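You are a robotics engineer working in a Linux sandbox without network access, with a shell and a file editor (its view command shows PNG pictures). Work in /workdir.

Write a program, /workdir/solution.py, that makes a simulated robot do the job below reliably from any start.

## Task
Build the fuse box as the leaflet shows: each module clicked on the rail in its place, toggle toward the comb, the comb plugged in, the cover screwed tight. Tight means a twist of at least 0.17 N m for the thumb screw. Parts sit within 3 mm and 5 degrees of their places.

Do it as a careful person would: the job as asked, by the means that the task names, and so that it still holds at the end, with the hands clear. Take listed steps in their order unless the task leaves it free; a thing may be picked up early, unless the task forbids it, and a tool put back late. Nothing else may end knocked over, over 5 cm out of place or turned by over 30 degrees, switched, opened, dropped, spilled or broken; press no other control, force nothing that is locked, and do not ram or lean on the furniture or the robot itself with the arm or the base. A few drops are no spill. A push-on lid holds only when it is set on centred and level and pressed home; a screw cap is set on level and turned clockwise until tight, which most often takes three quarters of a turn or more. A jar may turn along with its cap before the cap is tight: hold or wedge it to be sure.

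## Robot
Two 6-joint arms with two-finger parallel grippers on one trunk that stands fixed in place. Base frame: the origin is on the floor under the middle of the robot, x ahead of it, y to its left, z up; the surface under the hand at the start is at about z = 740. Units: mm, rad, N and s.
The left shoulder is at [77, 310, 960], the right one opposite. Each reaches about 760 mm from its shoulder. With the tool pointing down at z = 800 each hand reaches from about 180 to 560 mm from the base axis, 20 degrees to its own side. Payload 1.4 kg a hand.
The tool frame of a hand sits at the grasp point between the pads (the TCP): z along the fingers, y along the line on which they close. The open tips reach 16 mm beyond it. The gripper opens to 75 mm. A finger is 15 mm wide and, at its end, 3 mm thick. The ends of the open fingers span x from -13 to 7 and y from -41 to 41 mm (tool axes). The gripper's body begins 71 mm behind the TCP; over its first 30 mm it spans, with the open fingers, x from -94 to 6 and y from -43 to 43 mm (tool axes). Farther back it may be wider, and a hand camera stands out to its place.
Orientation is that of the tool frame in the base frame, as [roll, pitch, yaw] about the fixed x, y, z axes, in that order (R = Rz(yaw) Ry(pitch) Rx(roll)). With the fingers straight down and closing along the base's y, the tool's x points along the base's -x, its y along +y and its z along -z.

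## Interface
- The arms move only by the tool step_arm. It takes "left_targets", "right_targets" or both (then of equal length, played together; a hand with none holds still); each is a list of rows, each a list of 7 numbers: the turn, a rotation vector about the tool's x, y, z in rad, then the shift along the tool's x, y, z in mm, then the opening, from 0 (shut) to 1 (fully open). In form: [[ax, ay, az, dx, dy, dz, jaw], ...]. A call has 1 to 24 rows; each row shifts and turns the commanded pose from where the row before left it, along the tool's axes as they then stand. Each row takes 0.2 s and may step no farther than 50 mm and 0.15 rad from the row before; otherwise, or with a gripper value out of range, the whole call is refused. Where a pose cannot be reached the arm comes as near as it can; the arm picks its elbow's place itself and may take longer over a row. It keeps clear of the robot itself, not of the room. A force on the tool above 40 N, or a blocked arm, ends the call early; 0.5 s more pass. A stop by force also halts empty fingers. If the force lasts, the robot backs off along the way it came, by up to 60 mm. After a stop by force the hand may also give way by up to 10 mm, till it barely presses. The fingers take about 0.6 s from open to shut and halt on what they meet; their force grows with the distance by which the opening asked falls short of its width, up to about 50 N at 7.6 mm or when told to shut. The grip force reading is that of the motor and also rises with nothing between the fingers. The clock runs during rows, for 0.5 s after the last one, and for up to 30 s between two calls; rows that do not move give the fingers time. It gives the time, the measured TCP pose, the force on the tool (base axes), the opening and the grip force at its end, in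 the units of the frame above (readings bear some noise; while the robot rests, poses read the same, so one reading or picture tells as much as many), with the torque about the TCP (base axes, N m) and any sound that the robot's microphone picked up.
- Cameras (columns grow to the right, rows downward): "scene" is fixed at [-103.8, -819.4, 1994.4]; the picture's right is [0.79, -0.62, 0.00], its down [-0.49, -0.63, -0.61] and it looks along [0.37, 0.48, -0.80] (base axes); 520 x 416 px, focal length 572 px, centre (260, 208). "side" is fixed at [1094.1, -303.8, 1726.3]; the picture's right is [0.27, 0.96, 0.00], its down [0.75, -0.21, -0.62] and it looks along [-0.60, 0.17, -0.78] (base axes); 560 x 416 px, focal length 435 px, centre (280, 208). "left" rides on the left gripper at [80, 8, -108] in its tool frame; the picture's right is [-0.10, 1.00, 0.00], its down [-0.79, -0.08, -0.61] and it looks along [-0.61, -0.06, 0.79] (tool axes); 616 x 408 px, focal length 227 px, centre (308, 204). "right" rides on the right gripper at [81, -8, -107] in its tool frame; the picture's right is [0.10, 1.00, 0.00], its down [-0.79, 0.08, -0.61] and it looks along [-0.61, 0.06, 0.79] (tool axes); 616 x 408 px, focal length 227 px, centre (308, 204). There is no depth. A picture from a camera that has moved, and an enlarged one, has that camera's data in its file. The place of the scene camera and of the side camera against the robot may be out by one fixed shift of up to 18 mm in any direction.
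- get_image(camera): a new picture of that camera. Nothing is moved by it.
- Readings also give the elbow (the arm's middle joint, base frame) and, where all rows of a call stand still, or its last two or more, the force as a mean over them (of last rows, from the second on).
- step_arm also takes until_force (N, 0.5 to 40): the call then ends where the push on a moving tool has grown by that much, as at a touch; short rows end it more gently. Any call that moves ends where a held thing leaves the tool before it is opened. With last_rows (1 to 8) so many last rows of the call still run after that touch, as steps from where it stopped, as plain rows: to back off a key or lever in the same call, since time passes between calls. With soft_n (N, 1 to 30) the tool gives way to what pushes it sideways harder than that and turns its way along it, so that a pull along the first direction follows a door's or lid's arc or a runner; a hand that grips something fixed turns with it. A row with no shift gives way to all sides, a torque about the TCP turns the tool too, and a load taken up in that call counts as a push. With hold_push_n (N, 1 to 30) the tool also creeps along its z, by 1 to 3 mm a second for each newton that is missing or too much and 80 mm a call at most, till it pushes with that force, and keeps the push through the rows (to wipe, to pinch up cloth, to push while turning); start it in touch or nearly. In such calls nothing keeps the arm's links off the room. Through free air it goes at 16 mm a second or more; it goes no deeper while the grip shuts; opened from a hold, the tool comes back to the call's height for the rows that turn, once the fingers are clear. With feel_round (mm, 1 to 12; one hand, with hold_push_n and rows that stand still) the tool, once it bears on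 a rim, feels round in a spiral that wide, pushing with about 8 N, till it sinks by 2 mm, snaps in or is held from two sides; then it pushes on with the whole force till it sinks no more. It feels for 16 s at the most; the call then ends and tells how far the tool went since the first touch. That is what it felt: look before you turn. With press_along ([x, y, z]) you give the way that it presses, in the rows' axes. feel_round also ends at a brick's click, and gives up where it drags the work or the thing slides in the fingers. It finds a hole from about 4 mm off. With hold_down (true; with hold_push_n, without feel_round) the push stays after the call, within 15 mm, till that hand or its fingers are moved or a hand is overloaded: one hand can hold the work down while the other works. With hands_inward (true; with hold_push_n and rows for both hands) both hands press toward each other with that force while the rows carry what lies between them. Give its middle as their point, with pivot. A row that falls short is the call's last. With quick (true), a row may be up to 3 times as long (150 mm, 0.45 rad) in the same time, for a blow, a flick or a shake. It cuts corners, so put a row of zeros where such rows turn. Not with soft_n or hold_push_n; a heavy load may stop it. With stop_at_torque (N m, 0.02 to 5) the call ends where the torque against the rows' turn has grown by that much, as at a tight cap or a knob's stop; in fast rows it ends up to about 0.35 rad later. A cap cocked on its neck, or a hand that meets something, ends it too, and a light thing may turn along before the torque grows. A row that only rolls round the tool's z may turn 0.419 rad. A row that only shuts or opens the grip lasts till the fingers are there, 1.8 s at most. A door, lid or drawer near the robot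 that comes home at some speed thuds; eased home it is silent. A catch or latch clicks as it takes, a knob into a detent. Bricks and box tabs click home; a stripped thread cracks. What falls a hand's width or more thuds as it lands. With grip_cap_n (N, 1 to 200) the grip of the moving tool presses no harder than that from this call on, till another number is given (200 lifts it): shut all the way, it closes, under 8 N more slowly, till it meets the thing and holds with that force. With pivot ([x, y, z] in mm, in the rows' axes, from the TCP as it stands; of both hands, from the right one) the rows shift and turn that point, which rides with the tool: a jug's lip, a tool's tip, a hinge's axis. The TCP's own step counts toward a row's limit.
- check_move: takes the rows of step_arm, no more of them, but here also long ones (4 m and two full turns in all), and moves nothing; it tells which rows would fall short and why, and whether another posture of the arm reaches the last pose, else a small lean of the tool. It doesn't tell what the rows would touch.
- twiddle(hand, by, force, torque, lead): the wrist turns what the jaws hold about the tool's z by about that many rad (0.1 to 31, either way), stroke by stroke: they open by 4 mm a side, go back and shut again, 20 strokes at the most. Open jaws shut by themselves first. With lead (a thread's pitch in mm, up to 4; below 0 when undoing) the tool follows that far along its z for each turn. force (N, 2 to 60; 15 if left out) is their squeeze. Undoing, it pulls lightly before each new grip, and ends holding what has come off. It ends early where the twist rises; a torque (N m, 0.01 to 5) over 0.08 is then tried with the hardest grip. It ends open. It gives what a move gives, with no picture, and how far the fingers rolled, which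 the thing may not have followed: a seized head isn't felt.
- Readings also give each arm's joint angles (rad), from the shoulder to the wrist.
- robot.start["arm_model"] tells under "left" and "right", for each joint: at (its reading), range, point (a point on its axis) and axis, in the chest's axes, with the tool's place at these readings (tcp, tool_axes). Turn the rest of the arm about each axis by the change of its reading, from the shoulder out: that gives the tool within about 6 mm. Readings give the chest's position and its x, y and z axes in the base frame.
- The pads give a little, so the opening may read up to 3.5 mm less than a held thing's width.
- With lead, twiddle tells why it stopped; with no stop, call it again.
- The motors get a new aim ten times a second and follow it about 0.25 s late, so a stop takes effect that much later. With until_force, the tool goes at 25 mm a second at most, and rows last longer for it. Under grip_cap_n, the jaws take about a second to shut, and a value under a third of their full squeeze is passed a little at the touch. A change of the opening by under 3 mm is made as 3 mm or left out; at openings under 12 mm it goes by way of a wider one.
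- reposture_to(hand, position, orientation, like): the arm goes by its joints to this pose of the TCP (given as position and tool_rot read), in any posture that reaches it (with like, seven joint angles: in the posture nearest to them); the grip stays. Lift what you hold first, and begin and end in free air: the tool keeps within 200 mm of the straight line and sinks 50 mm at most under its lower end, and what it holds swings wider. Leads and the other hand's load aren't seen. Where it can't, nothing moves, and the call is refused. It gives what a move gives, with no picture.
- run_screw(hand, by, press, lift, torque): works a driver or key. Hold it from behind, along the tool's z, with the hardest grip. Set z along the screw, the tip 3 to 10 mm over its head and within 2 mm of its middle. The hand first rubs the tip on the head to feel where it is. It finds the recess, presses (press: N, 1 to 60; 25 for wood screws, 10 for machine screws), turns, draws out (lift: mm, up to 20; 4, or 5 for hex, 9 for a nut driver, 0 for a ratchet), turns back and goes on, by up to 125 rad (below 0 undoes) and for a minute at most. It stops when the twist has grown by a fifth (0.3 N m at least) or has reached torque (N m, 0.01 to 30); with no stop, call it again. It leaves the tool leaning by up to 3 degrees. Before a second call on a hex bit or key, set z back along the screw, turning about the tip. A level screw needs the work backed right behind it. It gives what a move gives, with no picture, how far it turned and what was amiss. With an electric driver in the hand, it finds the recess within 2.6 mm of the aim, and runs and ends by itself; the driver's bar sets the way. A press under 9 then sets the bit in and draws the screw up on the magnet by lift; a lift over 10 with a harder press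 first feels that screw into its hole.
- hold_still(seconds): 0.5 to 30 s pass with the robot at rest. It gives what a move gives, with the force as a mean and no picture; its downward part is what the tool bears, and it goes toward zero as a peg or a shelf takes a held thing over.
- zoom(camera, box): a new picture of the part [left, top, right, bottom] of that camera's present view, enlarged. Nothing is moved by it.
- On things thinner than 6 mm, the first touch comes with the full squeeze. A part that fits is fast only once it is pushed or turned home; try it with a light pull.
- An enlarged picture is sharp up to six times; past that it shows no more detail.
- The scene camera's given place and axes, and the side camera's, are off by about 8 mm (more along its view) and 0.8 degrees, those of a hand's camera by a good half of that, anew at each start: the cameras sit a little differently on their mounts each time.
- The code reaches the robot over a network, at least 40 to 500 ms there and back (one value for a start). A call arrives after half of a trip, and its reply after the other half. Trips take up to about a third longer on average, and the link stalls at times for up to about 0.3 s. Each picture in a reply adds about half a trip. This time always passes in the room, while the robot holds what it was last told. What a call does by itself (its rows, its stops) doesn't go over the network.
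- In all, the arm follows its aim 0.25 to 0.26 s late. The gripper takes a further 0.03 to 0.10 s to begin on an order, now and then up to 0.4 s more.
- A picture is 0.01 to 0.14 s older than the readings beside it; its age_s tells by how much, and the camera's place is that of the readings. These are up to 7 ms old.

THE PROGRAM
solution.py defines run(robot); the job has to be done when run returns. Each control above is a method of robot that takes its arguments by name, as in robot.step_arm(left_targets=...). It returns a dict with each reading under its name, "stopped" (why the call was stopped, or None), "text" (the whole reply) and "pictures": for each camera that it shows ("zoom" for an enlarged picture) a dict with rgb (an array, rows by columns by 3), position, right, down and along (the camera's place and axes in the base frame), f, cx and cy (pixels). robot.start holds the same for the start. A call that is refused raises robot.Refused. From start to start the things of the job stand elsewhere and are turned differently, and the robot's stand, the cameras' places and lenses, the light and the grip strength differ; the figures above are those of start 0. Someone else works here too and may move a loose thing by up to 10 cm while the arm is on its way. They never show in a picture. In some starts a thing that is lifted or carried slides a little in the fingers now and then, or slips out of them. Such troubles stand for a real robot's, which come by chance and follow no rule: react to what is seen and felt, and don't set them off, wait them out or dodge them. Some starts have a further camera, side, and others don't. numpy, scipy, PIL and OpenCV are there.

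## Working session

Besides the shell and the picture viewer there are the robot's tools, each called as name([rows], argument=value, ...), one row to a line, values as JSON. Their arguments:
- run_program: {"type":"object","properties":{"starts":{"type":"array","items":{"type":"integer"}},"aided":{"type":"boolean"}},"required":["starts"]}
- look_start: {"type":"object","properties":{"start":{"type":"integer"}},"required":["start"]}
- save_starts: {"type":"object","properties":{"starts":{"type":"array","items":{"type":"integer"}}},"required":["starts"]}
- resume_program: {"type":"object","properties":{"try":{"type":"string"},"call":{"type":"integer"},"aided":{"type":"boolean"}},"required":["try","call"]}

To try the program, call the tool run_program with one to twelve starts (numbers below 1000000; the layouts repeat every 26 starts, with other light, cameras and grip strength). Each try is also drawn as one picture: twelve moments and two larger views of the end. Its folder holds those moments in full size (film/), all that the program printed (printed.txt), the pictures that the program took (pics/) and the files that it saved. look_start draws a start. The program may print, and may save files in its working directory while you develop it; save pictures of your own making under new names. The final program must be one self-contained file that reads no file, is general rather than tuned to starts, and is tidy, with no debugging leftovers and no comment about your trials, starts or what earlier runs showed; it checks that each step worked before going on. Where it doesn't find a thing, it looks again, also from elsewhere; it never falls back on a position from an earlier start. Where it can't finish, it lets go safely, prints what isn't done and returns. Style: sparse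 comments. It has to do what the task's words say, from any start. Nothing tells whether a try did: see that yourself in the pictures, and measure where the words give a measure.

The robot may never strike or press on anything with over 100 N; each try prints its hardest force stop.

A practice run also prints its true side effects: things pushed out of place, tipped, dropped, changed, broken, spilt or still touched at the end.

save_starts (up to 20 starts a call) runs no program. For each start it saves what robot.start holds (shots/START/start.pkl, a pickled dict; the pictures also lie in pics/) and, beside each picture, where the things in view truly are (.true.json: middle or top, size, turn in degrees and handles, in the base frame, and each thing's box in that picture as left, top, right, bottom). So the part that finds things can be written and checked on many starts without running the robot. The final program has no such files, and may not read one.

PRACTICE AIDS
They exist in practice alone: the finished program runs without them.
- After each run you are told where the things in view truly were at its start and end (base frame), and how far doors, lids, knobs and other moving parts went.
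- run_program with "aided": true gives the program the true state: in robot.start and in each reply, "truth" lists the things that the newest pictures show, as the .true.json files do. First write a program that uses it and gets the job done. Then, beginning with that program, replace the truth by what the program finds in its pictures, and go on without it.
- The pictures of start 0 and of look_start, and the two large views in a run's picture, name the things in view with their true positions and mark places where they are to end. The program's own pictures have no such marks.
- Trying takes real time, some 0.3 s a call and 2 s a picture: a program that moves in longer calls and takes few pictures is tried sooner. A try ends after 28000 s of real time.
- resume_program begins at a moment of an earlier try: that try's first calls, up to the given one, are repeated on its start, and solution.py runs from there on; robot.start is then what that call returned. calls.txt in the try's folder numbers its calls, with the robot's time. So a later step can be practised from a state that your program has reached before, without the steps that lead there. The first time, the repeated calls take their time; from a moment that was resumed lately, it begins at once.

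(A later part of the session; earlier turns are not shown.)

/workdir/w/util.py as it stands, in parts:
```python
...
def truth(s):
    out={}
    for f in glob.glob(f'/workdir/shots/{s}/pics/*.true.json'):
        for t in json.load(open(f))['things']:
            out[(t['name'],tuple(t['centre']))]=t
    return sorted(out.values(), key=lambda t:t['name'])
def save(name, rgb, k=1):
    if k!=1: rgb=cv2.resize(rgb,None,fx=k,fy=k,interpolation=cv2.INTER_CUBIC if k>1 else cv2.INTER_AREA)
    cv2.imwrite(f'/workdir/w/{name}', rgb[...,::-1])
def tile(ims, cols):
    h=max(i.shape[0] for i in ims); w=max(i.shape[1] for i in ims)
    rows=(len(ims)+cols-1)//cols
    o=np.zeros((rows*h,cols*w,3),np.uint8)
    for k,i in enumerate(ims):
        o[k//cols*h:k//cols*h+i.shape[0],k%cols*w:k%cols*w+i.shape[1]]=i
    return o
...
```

```bash
cd /workdir/w; cat src/e_arm.py src/f_scene.py
```

```text
from d_fit import *
from c_models import *

# ---------------------------------------------------------------- arms

def pose_error(goal, T):
    return np.concatenate([goal[:3, 3] - T[:3, 3], rotvec(goal[:3, :3] @ T[:3, :3].T)])


class Arm:
    """One arm. Its joints are soft and stick, so motor aims lead the wanted angles by the learnt friction."""

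    SLACK = np.array([4.0, 1.6, 0.3, 0.6, 2.1, 1.2]) / 1000
    SCATTER = np.array([1.0, 2.5, 6.0, 3.0, 2.0, 2.0]) / 1000
    STIFFNESS = np.array([80.0, 80.0, 80.0, 40.0, 10.0, 10.0])
    CHOICES = [np.flatnonzero(c) for c in itertools.product((0, 1), repeat=6)][1:]

    def __init__(self, robot, name):
        self.robot, self.name, self.sign = robot, name, 1 if name == "left" else -1
        start = robot.start
        self.kin = Kinematics(start["arm_model"][name], np.array(start["chest position"]))
        self.offset, self.slack = np.zeros(6), np.zeros(6)
        self.lead = np.array([[-5, -33, -22, -19, -15, -12], [5, 27, 17, 16, 18, 12]]) / 1000
        self.motors = None
        self.read(start)
        self.aim, self.jaw = self.motors.copy(), self.width
        picture = start["pictures"][name]
        self.lens, self.frame = picture["f"], np.array(np.shape(picture["rgb"])[1::-1], float)
        self.mount = self.told_mount = inv(self.kin.forward(self.motors)) @ camera_pose(picture)
        self.part = self.grasp = None

    def read(self, reply):
        n = self.name
        told = pose(reply[n + "_position"], Rotation.from_euler("xyz", reply[n + "_tool_rot"]).as_matrix())
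        self.update(told, self.kin.angles(reply[n + "_joint angles"]))
        self.reply, self.width = reply, float(reply[n + "_grip_width"])
        self.force = np.array(reply.get(n + "_mean force") or reply[n + "_ft_force"], float)

    def update(self, told, q):
        w = np.repeat([1 / 0.2, 1000], 3)
        J = self.kin.jacobian(q) * w[:, None]
        q = q + np.linalg.solve(J.T @ J + 1e6 * np.eye(6), J.T @ (w * pose_error(told, self.kin.forward(q))))
        if self.motors is not None:
            self.slack = np.clip(self.slack - (q - self.motors), -self.SLACK, self.SLACK)
        self.motors = q

    def resync(self, goal=None):
        """After the robot has changed the motor aim by itself: gives it a known one again."""
        aim = self.kin.clamp((self.q if goal is None else self.kin.inverse(goal)[0]) - self.offset)
        T = self.kin.forward(aim)
        try:
            self.read(self.robot.reposture_to(hand=self.name, position=T[:3, 3].tolist(), like=self.kin.readings(aim),
                                              orientation=Rotation.from_matrix(T[:3, :3]).as_euler("xyz").tolist()))
            self.aim = aim
        except self.robot.Refused as why:
            print("resync refused", why)
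            self.aim = self.motors.copy()

    def look(self, points=None, border=12.0, most=4.0):
        """A picture from the hand camera, enlarged to just hold the given points."""
        box = None
        if points is not None:
            local = apply(inv(self.T @ self.mount), points)
            local[:, 2] = np.maximum(local[:, 2], 40)
            uv, pad = local[:, :2] / local[:, 2:] * self.lens + self.frame / 2, border * self.lens / local[:, 2:]
            low, high = np.maximum((uv - pad).min(axis=0), 0), np.minimum((uv + pad).max(axis=0), self.frame)
            share = max(((high - low) / self.frame).max(), 1 / most)
            if share < 0.9:
                corner = np.clip((low + high - share * self.frame) / 2, 0, (1 - share) * self.frame)
                box = [*corner, *(corner + share * self.frame)]
        return self.view(self.picture(box))

    def picture(self, box=None):
        if box is None:
            picture = self.robot.get_image(camera=self.name)["pictures"][self.name]
        else:
            picture = self.robot.zoom(camera=self.name, box=[float(v) for v in box])["pictures"]["zoom"]
        self.update(camera_pose(picture) @ inv(self.told_mount), self.motors)
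        return picture

    def view(self, picture):
        view = View(picture, Guess(self.T @ self.mount))
        view.arm, view.joints = self, self.motors + self.slack
        view.riders = [(shape, inv(self.mount), 1.2) for shape in (fingers(self.width), PALM)]
        return view

    @property
    def q(self):
        return self.motors + self.offset + self.slack

    @property
    def T(self):
        return self.kin.forward(self.q)

    def send(self, aims, still=0, **options):
        """Plays motor aims, one row or more for each. Returns why the robot stopped them, if it did."""
        rows, ends, at = [], [], self.aim
        before = self.kin.forward(at)
        for aim in list(aims) + [aims[-1] if len(aims) else at] * still:
            aim = self.kin.clamp(aim)
            mm, rad = gap(before, self.kin.forward(aim))
            parts = max(1, math.ceil(max(mm / 45, rad / 0.135)))
            for k in range(1, parts + 1):
                ends.append(at + (aim - at) * k / parts)
                T = self.kin.forward(ends[-1])
                step = inv(before) @ T
                rows.append([float(v) for v in (*rotvec(step), *step[:3, 3], min(1.0, max(0.0, self.jaw / 75)))])
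                before = T
            at = aim
        for k in range(0, len(rows), 24):
            reply = self.robot.step_arm(**{self.name + "_targets": rows[k:k + 24]}, **options)
            self.aim = ends[min(k + 24, len(rows)) - 1]
            self.read(reply)
            if reply["stopped"]:
                return reply["stopped"]
        return None

    def aim_for(self, q, way):
        """Motor aims that bring the joints to q, coming the given ways; a joint with no way rests."""
        lead = np.where(way > 0, self.lead[1], np.where(way < 0, self.lead[0], self.lead.mean(axis=0)))
        return q - self.offset + np.where(way == 0, -self.slack, way * self.SLACK) + lead

    def learn(self, way, before, rate):
        lag, moved = self.aim - self.motors, (self.motors - before) * way > 0.0015
        for j in np.flatnonzero(way):
            k = int(way[j] > 0)
            if moved[j]:
                self.lead[k, j] += rate * np.clip(lag[j] - self.lead[k, j], -0.02, 0.02)
            elif lag[j] * way[j] > self.lead[k, j] * way[j]:
                self.lead[k, j] += np.clip(lag[j] - self.lead[k, j], -0.006, 0.006)

    def follow(self, path, free=True, **options):
        """Runs through joint angles, one row each."""
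        here, way, aims, before = self.q, np.zeros(6), [], self.motors
        for k, q in enumerate(path):
            ahead = path[min(k + 2, len(path) - 1)] - here
            turned = np.where(np.abs(ahead) > 0.002, np.sign(ahead), way)
            if not aims:
                aims.append(self.aim_for(here, turned))
            way, here = turned, q
            aims.append(self.aim_for(q, way))
        stop = self.send(aims, still=1, **options)
        if free and not stop:
            self.learn(way, before, 0.4)
        return stop

    def trim(self, goal, weights, point):
        """One small step toward a pose, by the joints that do it most surely."""
        T = self.T
        error = pose_error(goal @ shift(*point), T @ shift(*point)) * weights
        J = self.kin.jacobian(self.q)
        J[:3] += np.cross(J[3:].T, T[:3, :3] @ point).T
        J *= weights[:, None]
        doubt = np.sum(J * J, axis=0) * self.SCATTER ** 2
        best, step = error @ error, np.zeros(6)
        for joints in self.CHOICES:
            A = J[:, joints]
            d = np.linalg.solve(A.T @ A + 400 * np.eye(len(joints)), A.T @ error)
            cost = np.sum((error - A @ d) ** 2) + doubt[joints].sum()
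            if cost < best:
                best, step = cost, np.zeros(6)
                step[joints] = d
        if not step.any():
            return False
        way, before = np.sign(step), self.motors
        self.send([self.aim_for(self.q, way), self.aim_for(self.q + step, way)], still=1)
        self.learn(way, before, 0.7)
        return True

    def settle(self, goal, across=0.7, height=1.2, deg=0.8, point=(0, 0, 0), tries=5):
        """Trims the pose until a point on the tool is within the tolerances."""
        weights, point = 1 / np.array([across, across, height] + [deg * DEG] * 3), np.array(point, float)
        for _ in range(tries):
            if np.abs(pose_error(goal @ shift(*point), self.T @ shift(*point)) * weights).max() < 1:
                return True
            if not self.trim(goal, weights, point):
                break
        return False

    def line(self, goal, mm=25.0, start=None):
        start = self.T if start is None else start
        far, angle = gap(start, goal)
        n = max(1, math.ceil(max(far / mm, angle / (mm * 0.004))))
        return [self.kin.inverse(blend(start, goal, k / n))[0] for k in range(1, n + 1)]

    def slide(self, goal, mm=25.0, **options):
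        return self.follow(self.line(goal, mm), **options)

    def grip(self, width, **options):
        self.jaw = width
        return self.send([self.aim], **options)

    def find_mount(self):
        """Finds where the camera sits from the outline of the fingers at two openings."""
        hand, shots = Guess(np.eye(4), 5, 0.45, self.told_mount[:3, 3]), []
        for width in (75, 25):
            self.grip(width)
            view = View(self.picture(np.array([1, 1, 2, 2]) / 3 * np.tile(self.frame, 2)), Guess(self.told_mount))
            shots.append((view, fingers(self.width), hand, [(PALM, shift(3, 0, 16), 0)]))
        fit(shots, 14)
        fit(shots, 3)
        self.mount = inv(hand.T) @ self.told_mount
from e_arm import *

# ---------------------------------------------------------------- what is where

LEVELS = (TABLE, TABLE + 12)


class Thing:
    def __init__(self, name, shape, rests=((0, 0),), goal=None):
        self.name, self.shape, self.goal = name, shape, goal
        self.rests = [rot(X * a * DEG) @ rot(Y * b * DEG) for a, b in rests]
        self.T, self.seated = None, False

    @property
    def middle(self):
        return apply(self.T, self.shape.middle)

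    def resting(self, R, xy, level=TABLE):
        middle = R @ self.shape.middle
        return pose((xy[0] - middle[0], xy[1] - middle[1], level - (self.shape.corners @ R[2]).min()), R)

    def flattened(self, T, eye):
        """The pose flat on the table or a board that looks the same from the eye, if there is one close by."""
        up = max((R[2] for R in self.rests), key=lambda v: v @ T[2, :3])
        if angle_between(up, T[2, :3]) > 6 * DEG:
            return None
        R = swing(T[:3, :3] @ up, Z) @ T[:3, :3]
        middle = apply(T, self.shape.middle)
        flat = min((self.resting(R, middle, level) for level in LEVELS), key=lambda F: abs(apply(F, self.shape.middle)[2] - middle[2]))
        rise, ray = apply(flat, self.shape.middle)[2] - middle[2], middle - eye
        return shift(*ray[:2] * rise / ray[2]) @ flat if abs(rise) < 6 else None


class Calibration:
    """Kalman filter over the joint offsets and camera tilts of both arms, with the box as the landmark."""

    SPREAD = np.array([15, 30, 30, 40, 30, 40, 6, 6, 6]) / 1000
    JITTER = np.array([1.5, 1.5, 2.0, 2.0, 2.0, 2.0]) / 1000

    def __init__(self, arms, box):
        self.arms, self.box = arms, box
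        self.P = np.diag(np.concatenate([self.SPREAD, self.SPREAD, [0, 0, 0]]) ** 2)
        self.forget_box()

    def forget_box(self):
        self.P[18:], self.P[:, 18:] = 0, 0
        self.P[18:, 18:] = np.diag([80, 80, 0.5]) ** 2

    def slopes(self, view, point):
        """How a point that is fixed to the camera moves with each unknown of its arm."""
        places, axes, T = view.arm.kin.chain(view.joints + view.arm.offset)
        places, axes = np.vstack([places] + [T[:3, 3]] * 3), np.vstack([axes, T[:3, :3].T])
        return np.vstack([np.cross(axes, point - places).T, axes.T])

    def doubt(self, view, point):
        own = 9 * self.arms.index(view.arm)
        J = self.slopes(view, point)[:3]
        return math.sqrt(np.trace(J @ self.P[own:own + 9, own:own + 9] @ J.T))

    def correct(self, view, seen):
        """Takes in where a view shows the box. Returns how surprising that was."""
        arm, box, own = view.arm, self.box, 9 * self.arms.index(view.arm)
        relative, about = inv(view.eye.T) @ seen.T, shift(*seen.about)
        self.P[own:own + 6, own:own + 6] += np.eye(6) * 0.0005 ** 2
        offset, mount, place, d = arm.offset, arm.mount, box.T, np.zeros(21)
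        for k in range(3):
            T = view.eye.T @ relative @ about
            J, H = self.slopes(view, T[:3, 3]), np.zeros((6, 21))
            H[:, own:own + 9], H[[0, 1, 5], [18, 19, 20]] = -J, 1
            noise = seen.covariance + (J[:, :6] * self.JITTER ** 2) @ J[:, :6].T + np.diag([0.4] * 3 + [0.003] * 3) ** 2
            error = pose_error(T, box.T @ about) + H @ d
            S = np.linalg.inv(H @ self.P @ H.T + noise)
            surprise = math.sqrt(error @ S @ error / 6)
            if k == 0 and surprise > 3.5:
                self.forget_box()
                S = np.linalg.inv(H @ self.P @ H.T + noise)
                if error @ S @ error / 6 > 16:
                    return surprise
            gain = self.P @ H.T @ S
            d = gain @ error
            arm.offset, arm.mount = offset + d[own:own + 6], turn(d[own + 6:own + 9]) @ mount
            box.T = shift(d[18], d[19]) @ turn(Z * d[20], apply(place, seen.about)) @ place
            view.eye.T = arm.kin.forward(view.joints + arm.offset) @ arm.mount
        other, d = self.arms[1 - own // 9], d[9 - own:18 - own]
        other.offset, other.mount = other.offset + d[:6], turn(d[6:]) @ other.mount
        self.P = self.P - gain @ H @ self.P
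        self.P = (self.P + self.P.T) / 2
        return surprise


def shifted_guesses(view, shape, T, mm, turns, others):
    """Poses near T, best first, that a coarse search over shifts and turns suggests."""
    middle = apply(T, shape.middle)
    k = int(np.clip(round(math.log2(view.scale(middle) * max(shape.radius / 40, mm / 25))), 0, 2))
    found = []
    for deg in turns:
        turned = turn(Z * deg * DEG, middle) @ T
        score, pixels = view.finder(k).slide(shape, turned, mm, others)
        found.append((score, slid(view, shape, turned, pixels)))
    return [T for _, T in sorted(found, key=lambda f: -f[0])]


class Scene:
    def __init__(self, robot):
        self.arms = [Arm(robot, "left"), Arm(robot, "right")]
        self.box = Thing("box", BOX)
        lying = ((0, 0), (0, 90), (0, -90), (90, 0), (-90, 0))
        self.bars = [Thing(c + " bar", BARS[c], ((0, 0), (90, 0), (180, 0), (0, 90)), shift(e * SOCKET_X, SOCKET_Y, FLOOR))
                     for c, e in (("blue", -1), ("green", 1))]
        self.modules = [Thing("earth leakage module", MODULE, lying, shift(-3 * PITCH, RAIL_Y, FLOOR))]
        self.modules += [Thing(c + " breaker", BREAKERS[c], lying, shift((k - 1.5) * PITCH, RAIL_Y, FLOOR)) for k, c in enumerate(RATINGS)]
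        self.comb = Thing("comb", COMB, ((90, 0), (48, 0), (133, 0), (0, 0)), shift(PITCH / 2, RAIL_Y + PIN_Y, FLOOR + SHOULDER - 7.5))
        self.cover = Thing("cover", COVER, ((0, 0),), shift(0, 0, POST_TOP + 3 - COVER_TOP))
        self.screws = [Thing("thumb screw", SCREW, ((0, 0), (180, 0), (90, 0), (61, 0)), shift(e * POST_X, 0, POST_TOP + 3 - 18)) for e in (-1, 1)]
        self.parts = self.bars + self.modules + [self.comb, self.cover] + self.screws
        self.things = [self.box] + self.parts
        self.calibration = Calibration(self.arms, self.box)

    def place_of(self, thing):
        for arm in self.arms:
            if arm.part is thing:
                return arm.T @ arm.grasp
        return self.box.T @ thing.goal if thing.seated else thing.T

    def solids(self, without=(), swell=0.0):
        return [(t.shape, self.place_of(t), swell) for t in self.things if t not in without and self.place_of(t) is not None]

    def see_box(self, view, mm=6.0):
        """Fits the box in a view and updates the calibration. Returns the box's pose as that view shows it."""
        box, others = self.box, self.solids([self.box], 2.0)
        mm = max(mm, min(60, 2.5 * self.calibration.doubt(view, box.middle)))
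        tries = shifted_guesses(view, BOX, box.T, mm, (0, -4, 4), others)[:2] + [box.T] if mm > 9 else [box.T]
        best, seen = 0.33, None
        for T in tries:
            for reach in (min(mm, 12), 4):
                guess = Guess(T, 20, 5, BOX.middle)
                fit([(view, BOX, guess, others)], reach)
                T = guess.T
            score, count = agreement(view, BOX, T, others)
            if score > best and count > 60:
                best, seen = score, guess
        if seen is None:
            print("box not seen", score, count)
            return None
        relative = inv(view.eye.T) @ seen.T
        before = pose_error(seen.T, box.T)
        surprise = self.calibration.correct(view, seen)
        print("box", view.arm.name, round(best, 2), "off", before[:3], before[3:] * 1000, "surprise", round(surprise, 1))
        return view.eye.T @ relative

    def fit_resting(self, view, thing, T, mm, others):
        shape = thing.shape
        free = Guess(T, (15, 15, 5), (5, 5, 12), shape.middle)
        fit([(view, shape, free, others)], mm)
        score, count = agreement(view, shape, free.T, others)
        flat = thing.flattened(free.T, view.eye.T[:3, 3])
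        if flat is not None:
            bound = Guess(flat, (15, 15, 1.0), (0.5, 0.5, 12), shape.middle)
            fit([(view, shape, bound, others)], 2.5)
            flat_score, count = agreement(view, shape, bound.T, others)
            if flat_score > score - 0.04:
                return flat_score, bound.T
        return score, free.T

    def track(self, view, thing, mm=6.0):
        """Corrects the pose of a resting thing. Returns how well the view shows it there."""
        others = self.solids([thing], 1.0)
        tries = [thing.T] + (shifted_guesses(view, thing.shape, thing.T, mm, (0, -10, 10), others)[:2] if mm > 6 else [])
        score, T = max((self.fit_resting(view, thing, T, min(mm, 5), others) for T in tries), key=lambda f: f[0])
        print("track", thing.name, round(score, 2), pose_error(T, thing.T)[:3], "z", round(apply(T, thing.shape.corners)[:, 2].min(), 1))
        if score > 0.3:
            thing.T = T
        return score

    def see_held(self, view, mm=4.0, deg=5.0):
        """Corrects the pose of the part in the fingers. Returns how well the view shows it there."""
        arm = view.arm
        shape, own = arm.part.shape, copy.copy(view)
        own.eye = Guess(arm.mount)
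        guess = Guess(arm.grasp, (mm, 0.7, mm), (1.5, deg, 1.5), apply(inv(arm.grasp), (0, 0, 6)))
        fit([(own, shape, guess, [])], mm)
        score = agreement(own, shape, guess.T)[0]
        print("held", arm.part.name, round(score, 2), guess.offset()[:3], guess.offset()[3:] * 1000)
        if score > 0.28:
            arm.grasp = guess.T
        return score
```

```bash
cd /workdir/w; cat exp/dev.py util.py; cat /workdir/solution.py
```

```text
import sys,pickle,time
sys.path[:0]=['/workdir/w/src','/workdir/w','/workdir/w/exp']
from f_scene import *
from base import down,rpose
from util import tile
np.set_printoptions(precision=1,suppress=True,linewidth=170)
def jpath(a,T,rate=.09,bump=0):
    q0=a.q;q1,m=a.kin.inverse(T);n=int(np.abs(q1-q0).max()/rate+bump*12)+3
    if m<0.02: print('MARGIN',m,q1*1000)
    return [q0+(q1-q0)*(i+1)/n-np.eye(6)[1]*bump*min(1,1.6*math.sin(math.pi*(i+1)/n)) for i in range(n)]
def go(a,T,bump=0): return a.follow(jpath(a,T,bump=bump))
def err(a,T): e=pose_error(T,a.T);e[3:]*=1000;return e
N=[0]
def snap(view,items,name=''):
    im=cv2.resize(view.rgb,None,fx=1.5,fy=1.5,interpolation=cv2.INTER_CUBIC)
    for shape,T,others in items:
        o=Outline(view,shape,T,others,most=300)
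        if not o.count: continue
        o.measure(view,0,3); s=np.max(o.fits*np.exp(-.5*(o.offsets/1.2)**2),1)
        for p,q in zip((o.uv+.5)*1.5-.5,s): cv2.circle(im,(int(p[0]*16),int(p[1]*16)),14,(0,255,0) if q>.3 else (255,0,255),-1,cv2.LINE_AA,4)
    cv2.putText(im,f'{N[0]} {name}',(5,22),0,.7,(255,255,0),2);cv2.imwrite(f'snap{N[0]:03d}.jpg',im[...,::-1]);N[0]+=1
def tr(robot,name,near=None):
    L=[t for t in robot.start['truth'] if t['name']==name]
    return min(L,key=lambda t:np.linalg.norm(np.array(t['centre'][:2])-near)) if near is not None else L[0]
def setup(robot,xy=None,yaw=None):
    S=Scene(robot)
    if xy is None: b=tr(robot,'fuse box');xy=b['centre'][:2];yaw=b['yaw']
    S.box.T=pose([*xy,740],rot(Z*yaw*DEG))
    for a in S.arms:
        a.find_mount();print(a.name,'mount',pose_error(a.mount,a.told_mount)[:3]);e=a.sign;c=S.box.middle
        for yw,tilt,dist in((0,3,250),(-60,15,170),(55,22,170)):
            hd=heading(c-[60,e*300,0])/DEG;d=rot(Z*(hd+yw*e)*DEG)@X
            T=down([0,0,0],hd+yw*e,tilt,hd);ray=T[:3,:3]@unit([-.35,0,1]);eye=c-ray*(dist+130);T[:3,3]=eye-T[:3,:3]@a.mount[:3,3]
            while a.kin.inverse(T)[1]<.05: T=turn(rot(Z*hd*DEG)@-Y*.03,c)@T
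            go(a,T);v=a.look(apply(S.box.T,BOX.corners),25);B=S.see_box(v,15)
        go(a,down([270,e*400,1000],0,10));print(a.offset*1000)
    print('box at',S.box.T[:3,3],heading(S.box.T[:3,0])/DEG)
    return S
def save_state(S,name='state.pkl'):
    pickle.dump(dict(P=S.calibration.P,arms=[{k:v for k,v in a.__dict__.items() if k in('offset','slack','lead','aim','jaw','mount','told_mount','grasp','lens','frame')}|{'part':S.things.index(a.part) if a.part else None} for a in S.arms],things=[(t.T,t.seated) for t in S.things]),open(name,'wb'))
def load_state(robot,name,start):
    st=pickle.load(open(f'/workdir/shots/{start}/start.pkl','rb'));now=robot.start
    class R: pass
    r=R();r.start=st;S=Scene(r);D=pickle.load(open(name,'rb'));S.calibration.P=D['P']
    for a,d in zip(S.arms,D['arms']):
        a.robot=robot;a.motors=None;a.read(now);a.__dict__.update(d);a.part=S.things[d['part']] if d['part'] is not None else None
    for t,(T,s) in zip(S.things,D['things']): t.T,t.seated=T,s
    return S
def drag(S,a,goal):
    B=S.box.T;best=None
    for tilt,roll,flip in itertools.product(range(-45,46,5),(0,5,10,15),(1,-1)):
        G=turn(Y*tilt*DEG,(0,-83.5,35))@turn(X*roll*DEG,(0,-83.5,35))@tool_pose((0,-83.5,44),-Z,Y*flip)
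        m=min(a.kin.inverse(T@G)[1] for T in(B,goal));c=abs(tilt)/30+roll/8
        if m>.1 and(best is None or c<best[0]):best=(c,G,tilt,roll,flip)
    print('drag grasp',best[2:]);G=best[1];a.grip(30);go(a,B@G@shift(0,0,-60),.15)
    v=a.look();S.see_box(v);snap(v,[(BOX,S.box.T,[])]);B=S.box.T
    a.slide(B@G,12);print('at wall',err(a,B@G));a.grip(0,grip_cap_n=35);print('width',a.width)
    for k in(1,2,3,4):
        a.follow(a.line(blend(B,goal,k/4)@G,18),free=False);print('drag',err(a,blend(B,goal,k/4)@G),a.force)
    S.box.T=level(a.T@inv(G));S.calibration.forget_box();a.send([a.aim_for(a.q,np.zeros(6))]);a.grip(30);a.slide(shift(0,0,90)@a.T)
    v=a.look();S.see_box(v,25);snap(v,[(BOX,S.box.T,[])]);print('box at',S.box.T[:3,3],heading(S.box.T[:3,0])/DEG)

def level(T): return pose([T[0,3],T[1,3],740],rot(Z*heading(T[:3,0])))
def sound(a):
    t=[l for l in a.reply['text'].splitlines() if not l.startswith(('t:','left','right','chest'))];return t
def pick(S,a,th,G,width,bump=.2,cap=50,lift=70):
    a.jaw=min(75,width+22);go(a,th.T@G@shift(0,0,-75),bump)
    v=a.look(apply(th.T,th.shape.corners),30);S.track(v,th,25)
    a.slide(th.T@G@shift(0,0,-30),15);v=a.look(apply(th.T,th.shape.corners));S.track(v,th);snap(v,[(th.shape,th.T,S.solids([th]))],'pick')
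    a.settle(th.T@G@shift(0,0,-28),1.2,3,1.5);a.slide(th.T@G,10);a.settle(th.T@G,1.2,1.5,1.5,tries=2);print('at grasp',err(a,th.T@G))
    a.grip(0,grip_cap_n=cap);print('width',a.width,a.reply[a.name+'_finger_force']);a.part=th;a.grasp=inv(G);T=inv(a.T)@th.T;a.grasp=pose(T[:3,3]+[0,(a.grasp[1,3]-T[1,3]),0],a.grasp[:3,:3])
    a.slide(shift(0,0,lift)@a.T,15);v=a.look(apply(a.T@a.grasp,th.shape.corners));S.see_held(v);S.see_held(v,2);snap(v,[(th.shape,a.T@a.grasp,[])],'held')
def push(a,F,q0,still=2):
    J=a.kin.jacobian(a.q)[:3]/1000
    st=a.send([q0+J.T@F/a.STIFFNESS],still=still)
    return st
def rel(S,a,B=None):
    B=S.box.T if B is None else B;E=inv(B@a.part.goal)@a.T@a.grasp;return np.r_[E[:3,3],rotvec(E)*1000]
import pickle, json, glob, numpy as np, cv2
def load(s):
    return pickle.load(open(f'/workdir/shots/{s}/start.pkl','rb'))
def truth(s):
    out={}
    for f in glob.glob(f'/workdir/shots/{s}/pics/*.true.json'):
        for t in json.load(open(f))['things']:
            out[(t['name'],tuple(t['centre']))]=t
    return sorted(out.values(), key=lambda t:t['name'])
def save(name, rgb, k=1):
    if k!=1: rgb=cv2.resize(rgb,None,fx=k,fy=k,interpolation=cv2.INTER_CUBIC if k>1 else cv2.INTER_AREA)
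    cv2.imwrite(f'/workdir/w/{name}', rgb[...,::-1])
def tile(ims, cols):
    h=max(i.shape[0] for i in ims); w=max(i.shape[1] for i in ims)
    rows=(len(ims)+cols-1)//cols
    o=np.zeros((rows*h,cols*w,3),np.uint8)
    for k,i in enumerate(ims):
        o[k//cols*h:k//cols*h+i.shape[0],k%cols*w:k%cols*w+i.shape[1]]=i
    return o
def pics_of(run,h='right'):
    return [l for l in pickle.load(open(f'/workdir/runs/{run}/{h}.pkl','rb')) if l['tag']=='pic']
def loadpic(f):
    c=json.load(open(f.replace('.png','.json'))); c={k:np.array(v) if isinstance(v,list) else v for k,v in c.items()}
    c['rgb']=cv2.imread(f)[...,::-1].copy(); return c
def prj(c,P):
    d=np.asarray(P,float)-c['position'];z=d@c['along']
    return np.stack([c['cx']+c['f']*(d@c['right'])/z,c['cy']+c['f']*(d@c['down'])/z],-1)
def ortho(cs,T,xr,yr,k=4,grid=10):
    xs=np.arange(xr[0],xr[1],1/k);ys=np.arange(yr[1],yr[0],-1/k)
    G=np.stack([*np.meshgrid(xs,ys),np.zeros((len(ys),len(xs)))],-1)@T[:3,:3].T+T[:3,3]
    out=np.zeros(G.shape,np.uint8)
    for c in cs:
        uv=(prj(c,G)-0.5).astype(np.float32);H,W=c['rgb'].shape[:2]
        ok=(uv[...,0]>0)&(uv[...,0]<W-1)&(uv[...,1]>0)&(uv[...,1]<H-1)
        out[ok]=cv2.remap(c['rgb'],uv[...,0],uv[...,1],cv2.INTER_CUBIC)[ok]
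    for x in range(int(np.ceil(xr[0]/grid))*grid,int(xr[1]),grid):
        for y in range(int(np.ceil(yr[0]/grid))*grid,int(yr[1]),grid):
            cv2.circle(out,(int((x-xr[0])*k),int((yr[1]-y)*k)),2 if (x%50==0 and y%50==0) else 1,(255,0,255),-1)
        if x%20==0: cv2.putText(out,str(x),(int((x-xr[0])*k)-8,12),0,0.4,(255,255,0),1)
    for y in range(int(np.ceil(yr[0]/grid))*grid,int(yr[1]),grid):
        if y%20==0: cv2.putText(out,str(y),(0,int((yr[1]-y)*k)+4),0,0.4,(255,255,0),1)
    return out
import sys; sys.path.insert(0,'/workdir/w/exp')
from dev import *
def run(robot):
    S=load_state(robot,'/workdir/runs/012_start13/state.pkl',13);L,R=S.arms;S.box.T=level(S.box.T);S.calibration.forget_box()
    go(L,down([360,60,960],-90,5));v=L.look();S.see_box(v,25)
    for th,xy in((S.modules[1],(425,208)),(S.modules[6],(425,256))):
        th.T=th.resting(rot(-Z*90*DEG),xy,752)
        G=tool_pose((2,0,71),-Z,Y);pick(S,L,th,G,45)
        goal=lambda h:S.box.T@shift(0,0,h)@th.goal@inv(L.grasp)
        go(L,goal(70),.15);v=L.look();S.see_box(v);L.slide(goal(16),15)
        for k in range(2):
            L.settle(goal(14),.5,1.5,.6,point=L.grasp[:3,3])
            v=L.look(apply(S.box.T@th.goal,[(-70,-70,0),(70,70,0),(0,0,90)]));S.see_held(v,2);B=S.see_box(v);print('rel',rel(S,L),rel(S,L,B))
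        snap(v,[(th.shape,L.T@L.grasp,[]),(BOX,B,S.solids([S.box]))],'hover')
        for h in(9,5,1,-3):
            L.slide(goal(h),3,free=h>8);print(h,rel(S,L),L.force,sound(L))
        v=L.look(apply(S.box.T@th.goal,[(-70,-70,0),(70,70,0),(0,0,90)]));S.see_held(v,2);B=S.see_box(v);print('rel',rel(S,L,B));snap(v,[(th.shape,L.T@L.grasp,[]),(BOX,B,S.solids([S.box]))],'down')
        q0=L.motors.copy()
        for F in(10,16,22,28,34,40):
            st=push(L,-Z*F,q0);print(F,st,rel(S,L),L.force,sound(L))
            if st or sound(L): break
        if st: L.resync()
        else: push(L,0*Z,L.motors.copy())
        v=L.look(apply(S.box.T@th.goal,[(-70,-70,0),(70,70,0),(0,0,90)]));S.see_held(v,3);B=S.see_box(v);print('rel',rel(S,L,B));snap(v,[(th.shape,L.T@L.grasp,[]),(BOX,B,S.solids([S.box]))],'pressed')
        L.grip(62);L.part=None;th.seated=True;L.slide(shift(0,0,70)@L.T)
    save_state(S)
```

```bash
cd /workdir; ls runs/013_start13 runs/010_start0 | head -80; cat runs/013_start13/printed.txt; cat w/exp/base.py; cd w; python -c "
from util import *
import glob
ims=[cv2.imread(f)[...,::-1] for f in sorted(glob.glob('/workdir/runs/013_start13/snap*.jpg'))]
print(len(ims),ims[0].shape)
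save('o.png',tile([ims[i] for i in (2,4,7,9)],2),0.9)
"
```

```text
runs/010_start0:
calls.txt
film
film.png
left.pkl
pics
printed.txt
right.pkl
solution.py

runs/013_start13:
calls.txt
film
film.png
pics
printed.txt
snap000.jpg
snap001.jpg
snap002.jpg
snap003.jpg
snap004.jpg
snap005.jpg
snap006.jpg
snap007.jpg
snap008.jpg
snap009.jpg
solution.py
state.pkl
box left 0.38 off [4.5 9.2 0.2] [-2.5  6.   5.6] surprise 0.2
track orange breaker 0.57 [ 6.3 -6.4 -0.7] z 751.0
track orange breaker 0.58 [ 0.3 -0.4  0.6] z 751.7
at grasp [-0.7  0.5  0.  -0.  -3.4  2.2]
width 44.3 44.4
held orange breaker 0.57 [-0.2 -0.   0.2] [-6.   8.2 -3.6]
held orange breaker 0.56 [-0.  0.  0.] [ 0.2 -0.3  0.1]
box left 0.42 off [-0.7  1.2  0.5] [ 6.4  5.4 -1.7] surprise 0.6
held orange breaker 0.5 [0. 0. 0.] [0.  1.1 1.4]
box left 0.36 off [-0.9 -1.3 -0.1] [ 5.  -0.9 -3.4] surprise 0.7
rel [-2.2  0.1 11.1 -8.8  1.2  2.9] [-2.9  0.6 11.1 -8.8 -1.8  5.1]
held orange breaker 0.49 [ 0.   0.  -0.1] [-0.7 -0.3 -0.3]
box left 0.34 off [-0.7 -0.8 -0.2] [ 2.6 -0.1 -1.8] surprise 0.5
rel [-0.7  0.2 13.4 -2.7 -2.9 -1.1] [-1.2  0.7 13.6 -2.5 -4.7  0.1]
9 [-0.3  0.6  8.3  6.1 -3.4 -3.1] [-0.9  2.6  1.8] []
5 [ 0.9 -0.5  5.  -2.4 -2.4  3.9] [-6.9  7.6 -1. ] []
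1 [ 0.9  0.2  3.4  1.  -3.4  2.3] [-1.1  1.5  4.8] []
-3 [ 0.8  0.3  3.1  1.  -3.3 -2.7] [ 1.3 -2.2  6.3] []
held orange breaker 0.44 [-0.3 -0.   0.1] [-1.4 15.2 -0.5]
box left 0.35 off [-0.3 -0.6 -0.2] [-0.6  0.8 -1.8] surprise 0.3
rel [-1.   0.3  3.   2.4 14.  -0.8]
10 None [-0.6 -0.1  2.7  0.2 14.1 -1.8] [-1.1  1.   8.1] []
16 None [-0.9 -0.3  2.3 -0.7 15.1 -1.8] [-0.6  0.5 13.7] []
22 None [-1.  -0.8  0.7 -4.4 17.6 -1.9] [-1.8  2.4 18.6] ['heard: snap']
held orange breaker 0.42 [ 0.1 -0.  -0.1] [ 2.3 -4.6 -0.8]
box left 0.35 off [-1.1  0.3 -0.8] [ 3.7  3.7 -1.3] surprise 0.5
rel [-0.4 -0.1  2.  -3.6  8.8  0.2]
track red breaker 0.58 [ 7.7 -6.6 -1.6] z 750.2
track red breaker 0.58 [ 0.3 -0.3  1.1] z 751.4
at grasp [ 0.   0.3 -0.2  0.6 -1.4  1.3]
width 44.3 44.3
held red breaker 0.56 [-1.3 -0.   0.3] [ 1.7  9.1 -1.1]
held red breaker 0.56 [-0. -0. -0.] [-0.   0.3 -0.2]
MARGIN -0.05476752642988303 [ -994.6  1118.2 -1146.8    19.9    -3.8  -592.5]
box left 0.41 off [ 3.1 -0.9  1.6] [-1.7  2.   1.6] surprise 0.8
held red breaker 0.53 [-0.   0.1 -0. ] [1.6 0.8 0.9]
box left 0.44 off [-1.4 -0.7  1.1] [-0.2  1.6 -2.7] surprise 0.8
rel [-1.3 -0.  11.1 -6.5  4.5  2.1] [-1.7  1.  10.3 -4.7  4.8  4.2]
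held red breaker 0.52 [ 0.  -0.   0.1] [ 0.2 -0.5  0.8]
box left 0.42 off [-0.7 -0.3  0.8] [ 0.7  2.  -0.9] surprise 0.5
rel [-0.2  0.6 13.5 -2.5 -1.7 10.8] [-0.4  1.1 12.9 -0.7 -2.3 11.4]
9 [ 1.5  1.  11.   0.9 -6.5 -1.6] [  9.7 -13.2   0. ] []
5 [-1.1  0.2  5.6 -0.4  1.9 -0.5] [ 4.9 -6.8  0.3] []
1 [-1.7 -0.3  3.6 -1.3  4.2 -0.6] [-4.2  7.3  2.7] []
-3 [-1.7 -0.3  3.2 -1.3  4.3 -0.6] [-2.3  2.4  4.2] []
held red breaker 0.47 [-0.   0.1 -0.1] [ 1.8 -0.8 -0.1]
box left 0.42 off [-0.3 -0.  -0.1] [ 0.2  4.4 -0.9] surprise 0.3
rel [-2.2 -0.1  3.1  1.3  5.   0.5]
10 None [-2.2 -0.4  2.6 -2.9  5.6 -0.3] [ 0.8 -1.4  9.2] []
16 None [-2.6 -0.7  1.9 -4.1  7.3 -0.3] [-0.4  0.6 14. ] []
22 None [-3.3 -1.2  1.1 -5.9 10.1 -0.3] [-1.4  1.8 19.1] []
28 None [ -5.1  -2.3  -1.5 -11.   17.6  -0.3] [-2.   3.  23.9] []
34 None [ -7.9  -4.2  -7.1 -19.4  30.1  -0.3] [-2.8  4.2 27.6] []
40 stopped in row 3 (left hand): the arm was blocked; the commanded pose is now the measured one [-3.4 -1.2  0.  -7.6 12.5 -0.3] [ 0.3 -0.3 32.8] ['stops so far: 1', 'stopped in row 3 (left hand): the arm was blocked; the commanded pose is now the measured one']
held red breaker 0.49 [-0.1 -0.  -0.1] [ 0.5 -5.5  0.2]
box left 0.43 off [-0.9 -0.  -0.6] [ 0.6  4.6 -0.7] surprise 0.4
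rel [-2.9 -0.4  1.7 -3.3  6.1  0.2]
import sys, pickle, time
sys.path.insert(0,'/workdir/w/src')
from a_geom import *
np.set_printoptions(precision=3,suppress=True,linewidth=170)
def rpose(r,h): return pose(r[h+'_position'],Rotation.from_euler('xyz',r[h+'_tool_rot']).as_matrix())
def down(p,yaw=0,tilt=0,tdir=0):
    ax=np.array([math.sin(tdir*DEG),-math.cos(tdir*DEG),0])
    return pose(p,rot(ax*tilt*DEG)@rot(Z*yaw*DEG)@Kinematics.DOWN)
class A:
    def __init__(s,robot,h):
        s.robot=robot;s.h=h;s.r=robot.start;s.k=Kinematics(robot.start['arm_model'][h],np.array(robot.start['chest position']))
        s.cmd=rpose(s.r,h);s.jaw=s.r[h+'_grip_width']/75;s.log=[]
    def T(s): return rpose(s.r,s.h)
    def rec(s,tag): s.log.append(dict(tag=tag,cmd=s.cmd.copy(),r={k:v for k,v in s.r.items() if k!='pictures'}))
    def repo(s,T):
        s.r=s.robot.reposture_to(hand=s.h,position=T[:3,3].tolist(),orientation=Rotation.from_matrix(T[:3,:3]).as_euler('xyz').tolist(),like=s.k.readings(s.k.inverse(T)[0]))
        s.cmd=T.copy();s.rec('repo')
    def path(s,Ts,still=0,**kw):
        rows=[]
        for T in Ts:
            D=inv(s.cmd)@T; rows.append([*rotvec(D),*D[:3,3],s.jaw]); s.cmd=T.copy()
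        rows+=[[0,0,0,0,0,0,s.jaw]]*still
        for i in range(0,len(rows),24):
            s.r=s.robot.step_arm(**{s.h+'_targets':[[float(x) for x in r] for r in rows[i:i+24]]},**kw)
            if s.r['stopped']: print('STOP',s.r['stopped']); break
        s.rec('path')
    def go(s,T,mm=30,rad=0.12,still=0,**kw):
        d,a=gap(s.cmd,T); n=max(1,math.ceil(max(d/mm,a/rad)))
        s.path([blend(s.cmd,T,(i+1)/n) for i in range(n)],still,**kw)
    def grip(s,w,**kw):
        s.jaw=w/75; s.path([s.cmd],**kw)
    def pic(s,cam=None,box=None):
        cam=cam or s.h
        p=s.robot.zoom(camera=cam,box=[float(b) for b in box])['pictures']['zoom'] if box is not None else s.robot.get_image(camera=cam)['pictures'][cam]
        s.log.append(dict(tag='pic',cam=cam,pic=p,cmd=s.cmd.copy(),r={k:v for k,v in s.r.items() if k!='pictures'})); return p
    def zoomat(s,cam,P,k=6):
        c=s.robot.start['pictures'][cam] if cam in('scene','side') else s.pic(cam)
        d=np.array(P,float)-c['position'];z=d@c['along'];u=c['cx']+c['f']*(d@c['right'])/z;v=c['cy']+c['f']*(d@c['down'])/z
        H,W=c['rgb'].shape[:2];w=W/k;h=H/k
        u=np.clip(u,w/2,W-w/2);v=np.clip(v,h/2,H-h/2)
        return s.pic(cam,[u-w/2,v-h/2,u+w/2,v+h/2])
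    def dump(s): pickle.dump(s.log,open(s.h+'.pkl','wb'))
ARMS=[]
_init=A.__init__
def _i(s,*a): _init(s,*a); ARMS.append(s)
A.__init__=_i
def saved(f):
    def run(robot):
        try: f(robot)
        finally:
            for a in ARMS: a.dump()
    return run
def jm(R,q,still=0,rate=0.05):
    q0=R.k.inverse(R.cmd)[0]; N=int(np.abs(q-q0).max()/rate)+1
    R.path([R.k.forward(q0+(q-q0)*(i+1)/N) for i in range(N)],still=still)
10 (612, 924, 3)
```

View /workdir/w/o.png

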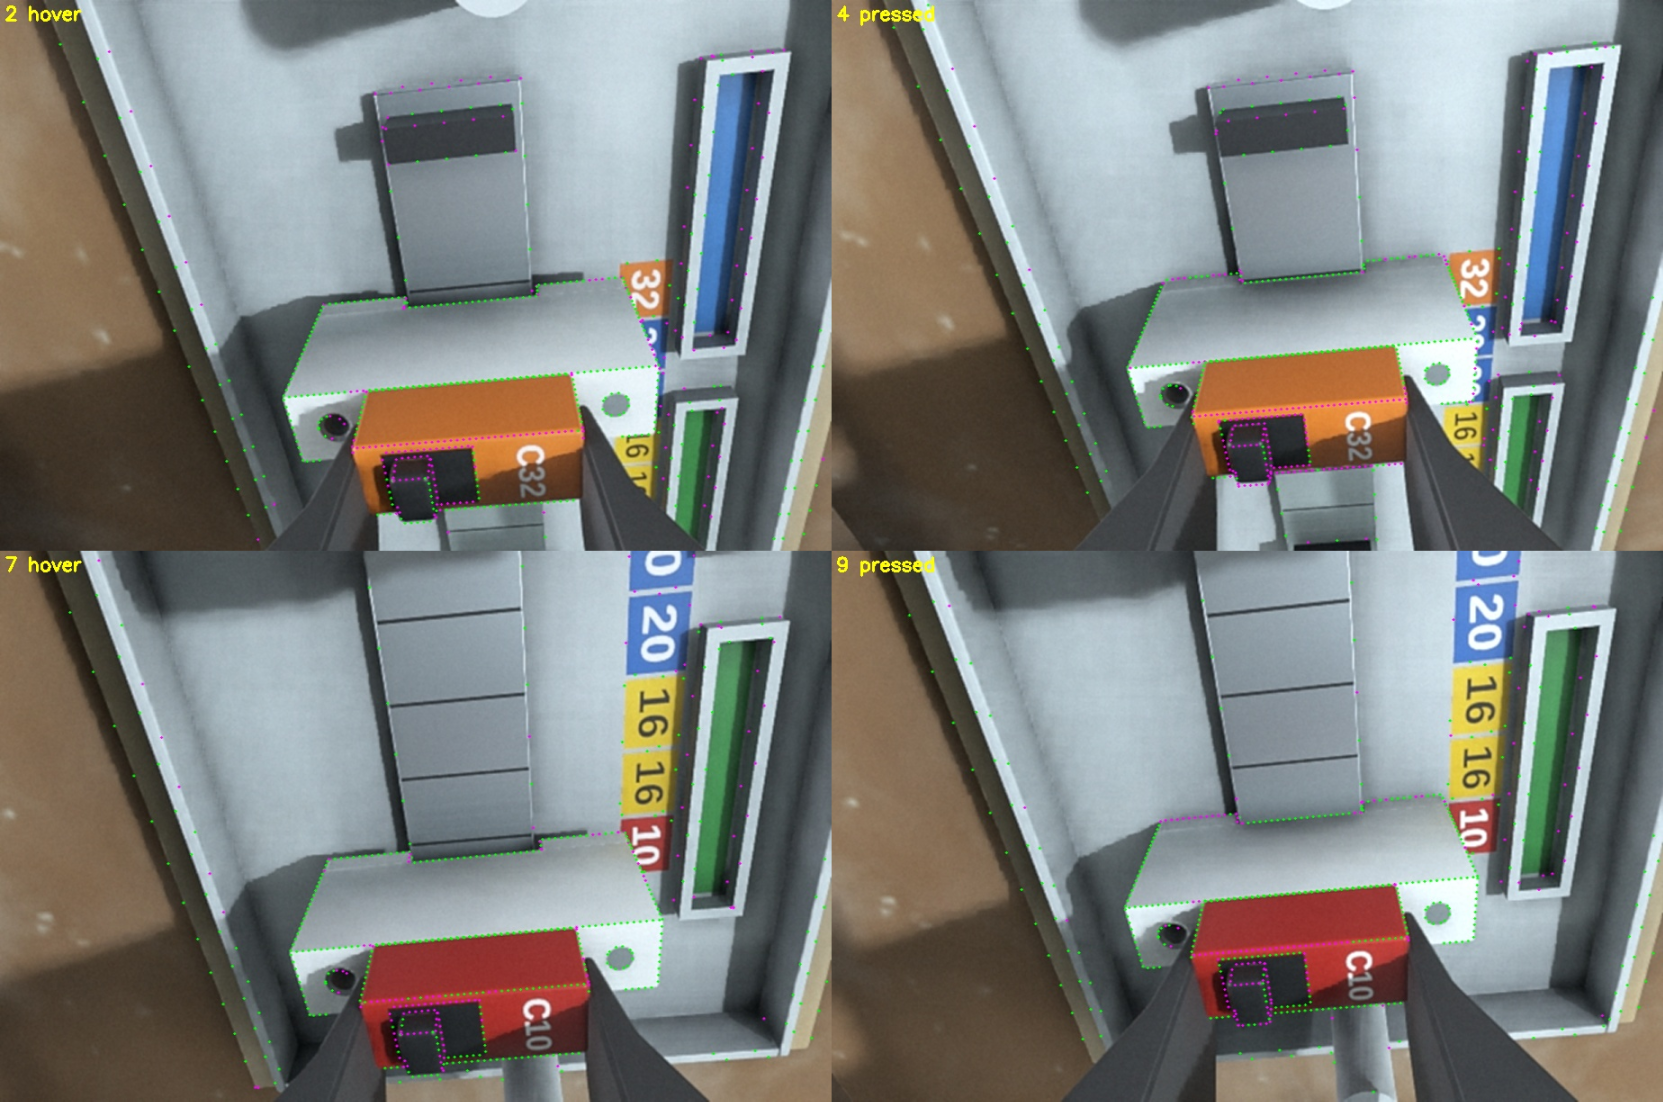

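```bash
cd /workdir/w; ls /workdir/runs/013_start13/film; python -c "
from util import *
im=cv2.imread('/workdir/runs/013_start13/film.png')[...,::-1];print(im.shape)
h=im.shape[0]
save('o.png',im[int(h*.58):],1.0)
for s in range(26):
    T=truth(s);print(s,[(t['name'][:3],t['yaw'],t.get('tilt')) for t in T if 'breaker' in t['name'] and 'board' not in t['name']]) if s<5 else None
print(truth(0)[0], [t['name'] for t in truth(0)])
"
```

```text
00_0s.png
01_19s.png
02_34s.png
03_52s.png
04_64s.png
05_84s.png
06_99s.png
07_117s.png
08_132s.png
09_158s.png
10_178s.png
11_204s.png
(1000, 1280, 3)
0 [('rai', -97.0, 0), ('rai', -97.0, 0), ('rai', -97.0, 0), ('rai', -97.0, 0), ('rai', -97.0, 0), ('rai', -97.0, 0)]
1 [('rai', -89.0, 0), ('rai', -89.0, 0), ('rai', -89.0, 0), ('rai', -89.0, 0), ('rai', -89.0, 0), ('rai', -89.0, 0)]
2 [('rai', -85.0, 0), ('rai', -85.0, 0), ('rai', -85.0, 0), ('rai', -85.0, 0), ('rai', -85.0, 0), ('rai', -85.0, 0)]
3 [('rai', -89.0, 0), ('rai', -89.0, 0), ('rai', -89.0, 0), ('rai', -89.0, 0), ('rai', -89.0, 0), ('rai', -89.0, 0)]
4 [('rai', -89.0, 0), ('rai', -89.0, 0), ('rai', -89.0, 0), ('rai', -89.0, 0), ('rai', -89.0, 0), ('rai', -89.0, 0)]
{'name': 'breaker board', 'centre': [508.0, 289.0, 749.0], 'size': [210.0, 290.0, 18.0], 'yaw': -97.0, 'tilt': 0, 'foot_top_z': [740.0, 758.0], 'box': [181, 167, 305, 274]} ['breaker board', 'busbar comb', 'cover board', 'earth bar', 'earth leakage module', 'fuse box', 'fuse box cover', 'neutral bar', 'rail breaker', 'rail breaker', 'rail breaker', 'rail breaker', 'rail breaker', 'rail breaker', 'thumb screw', 'thumb screw']
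```

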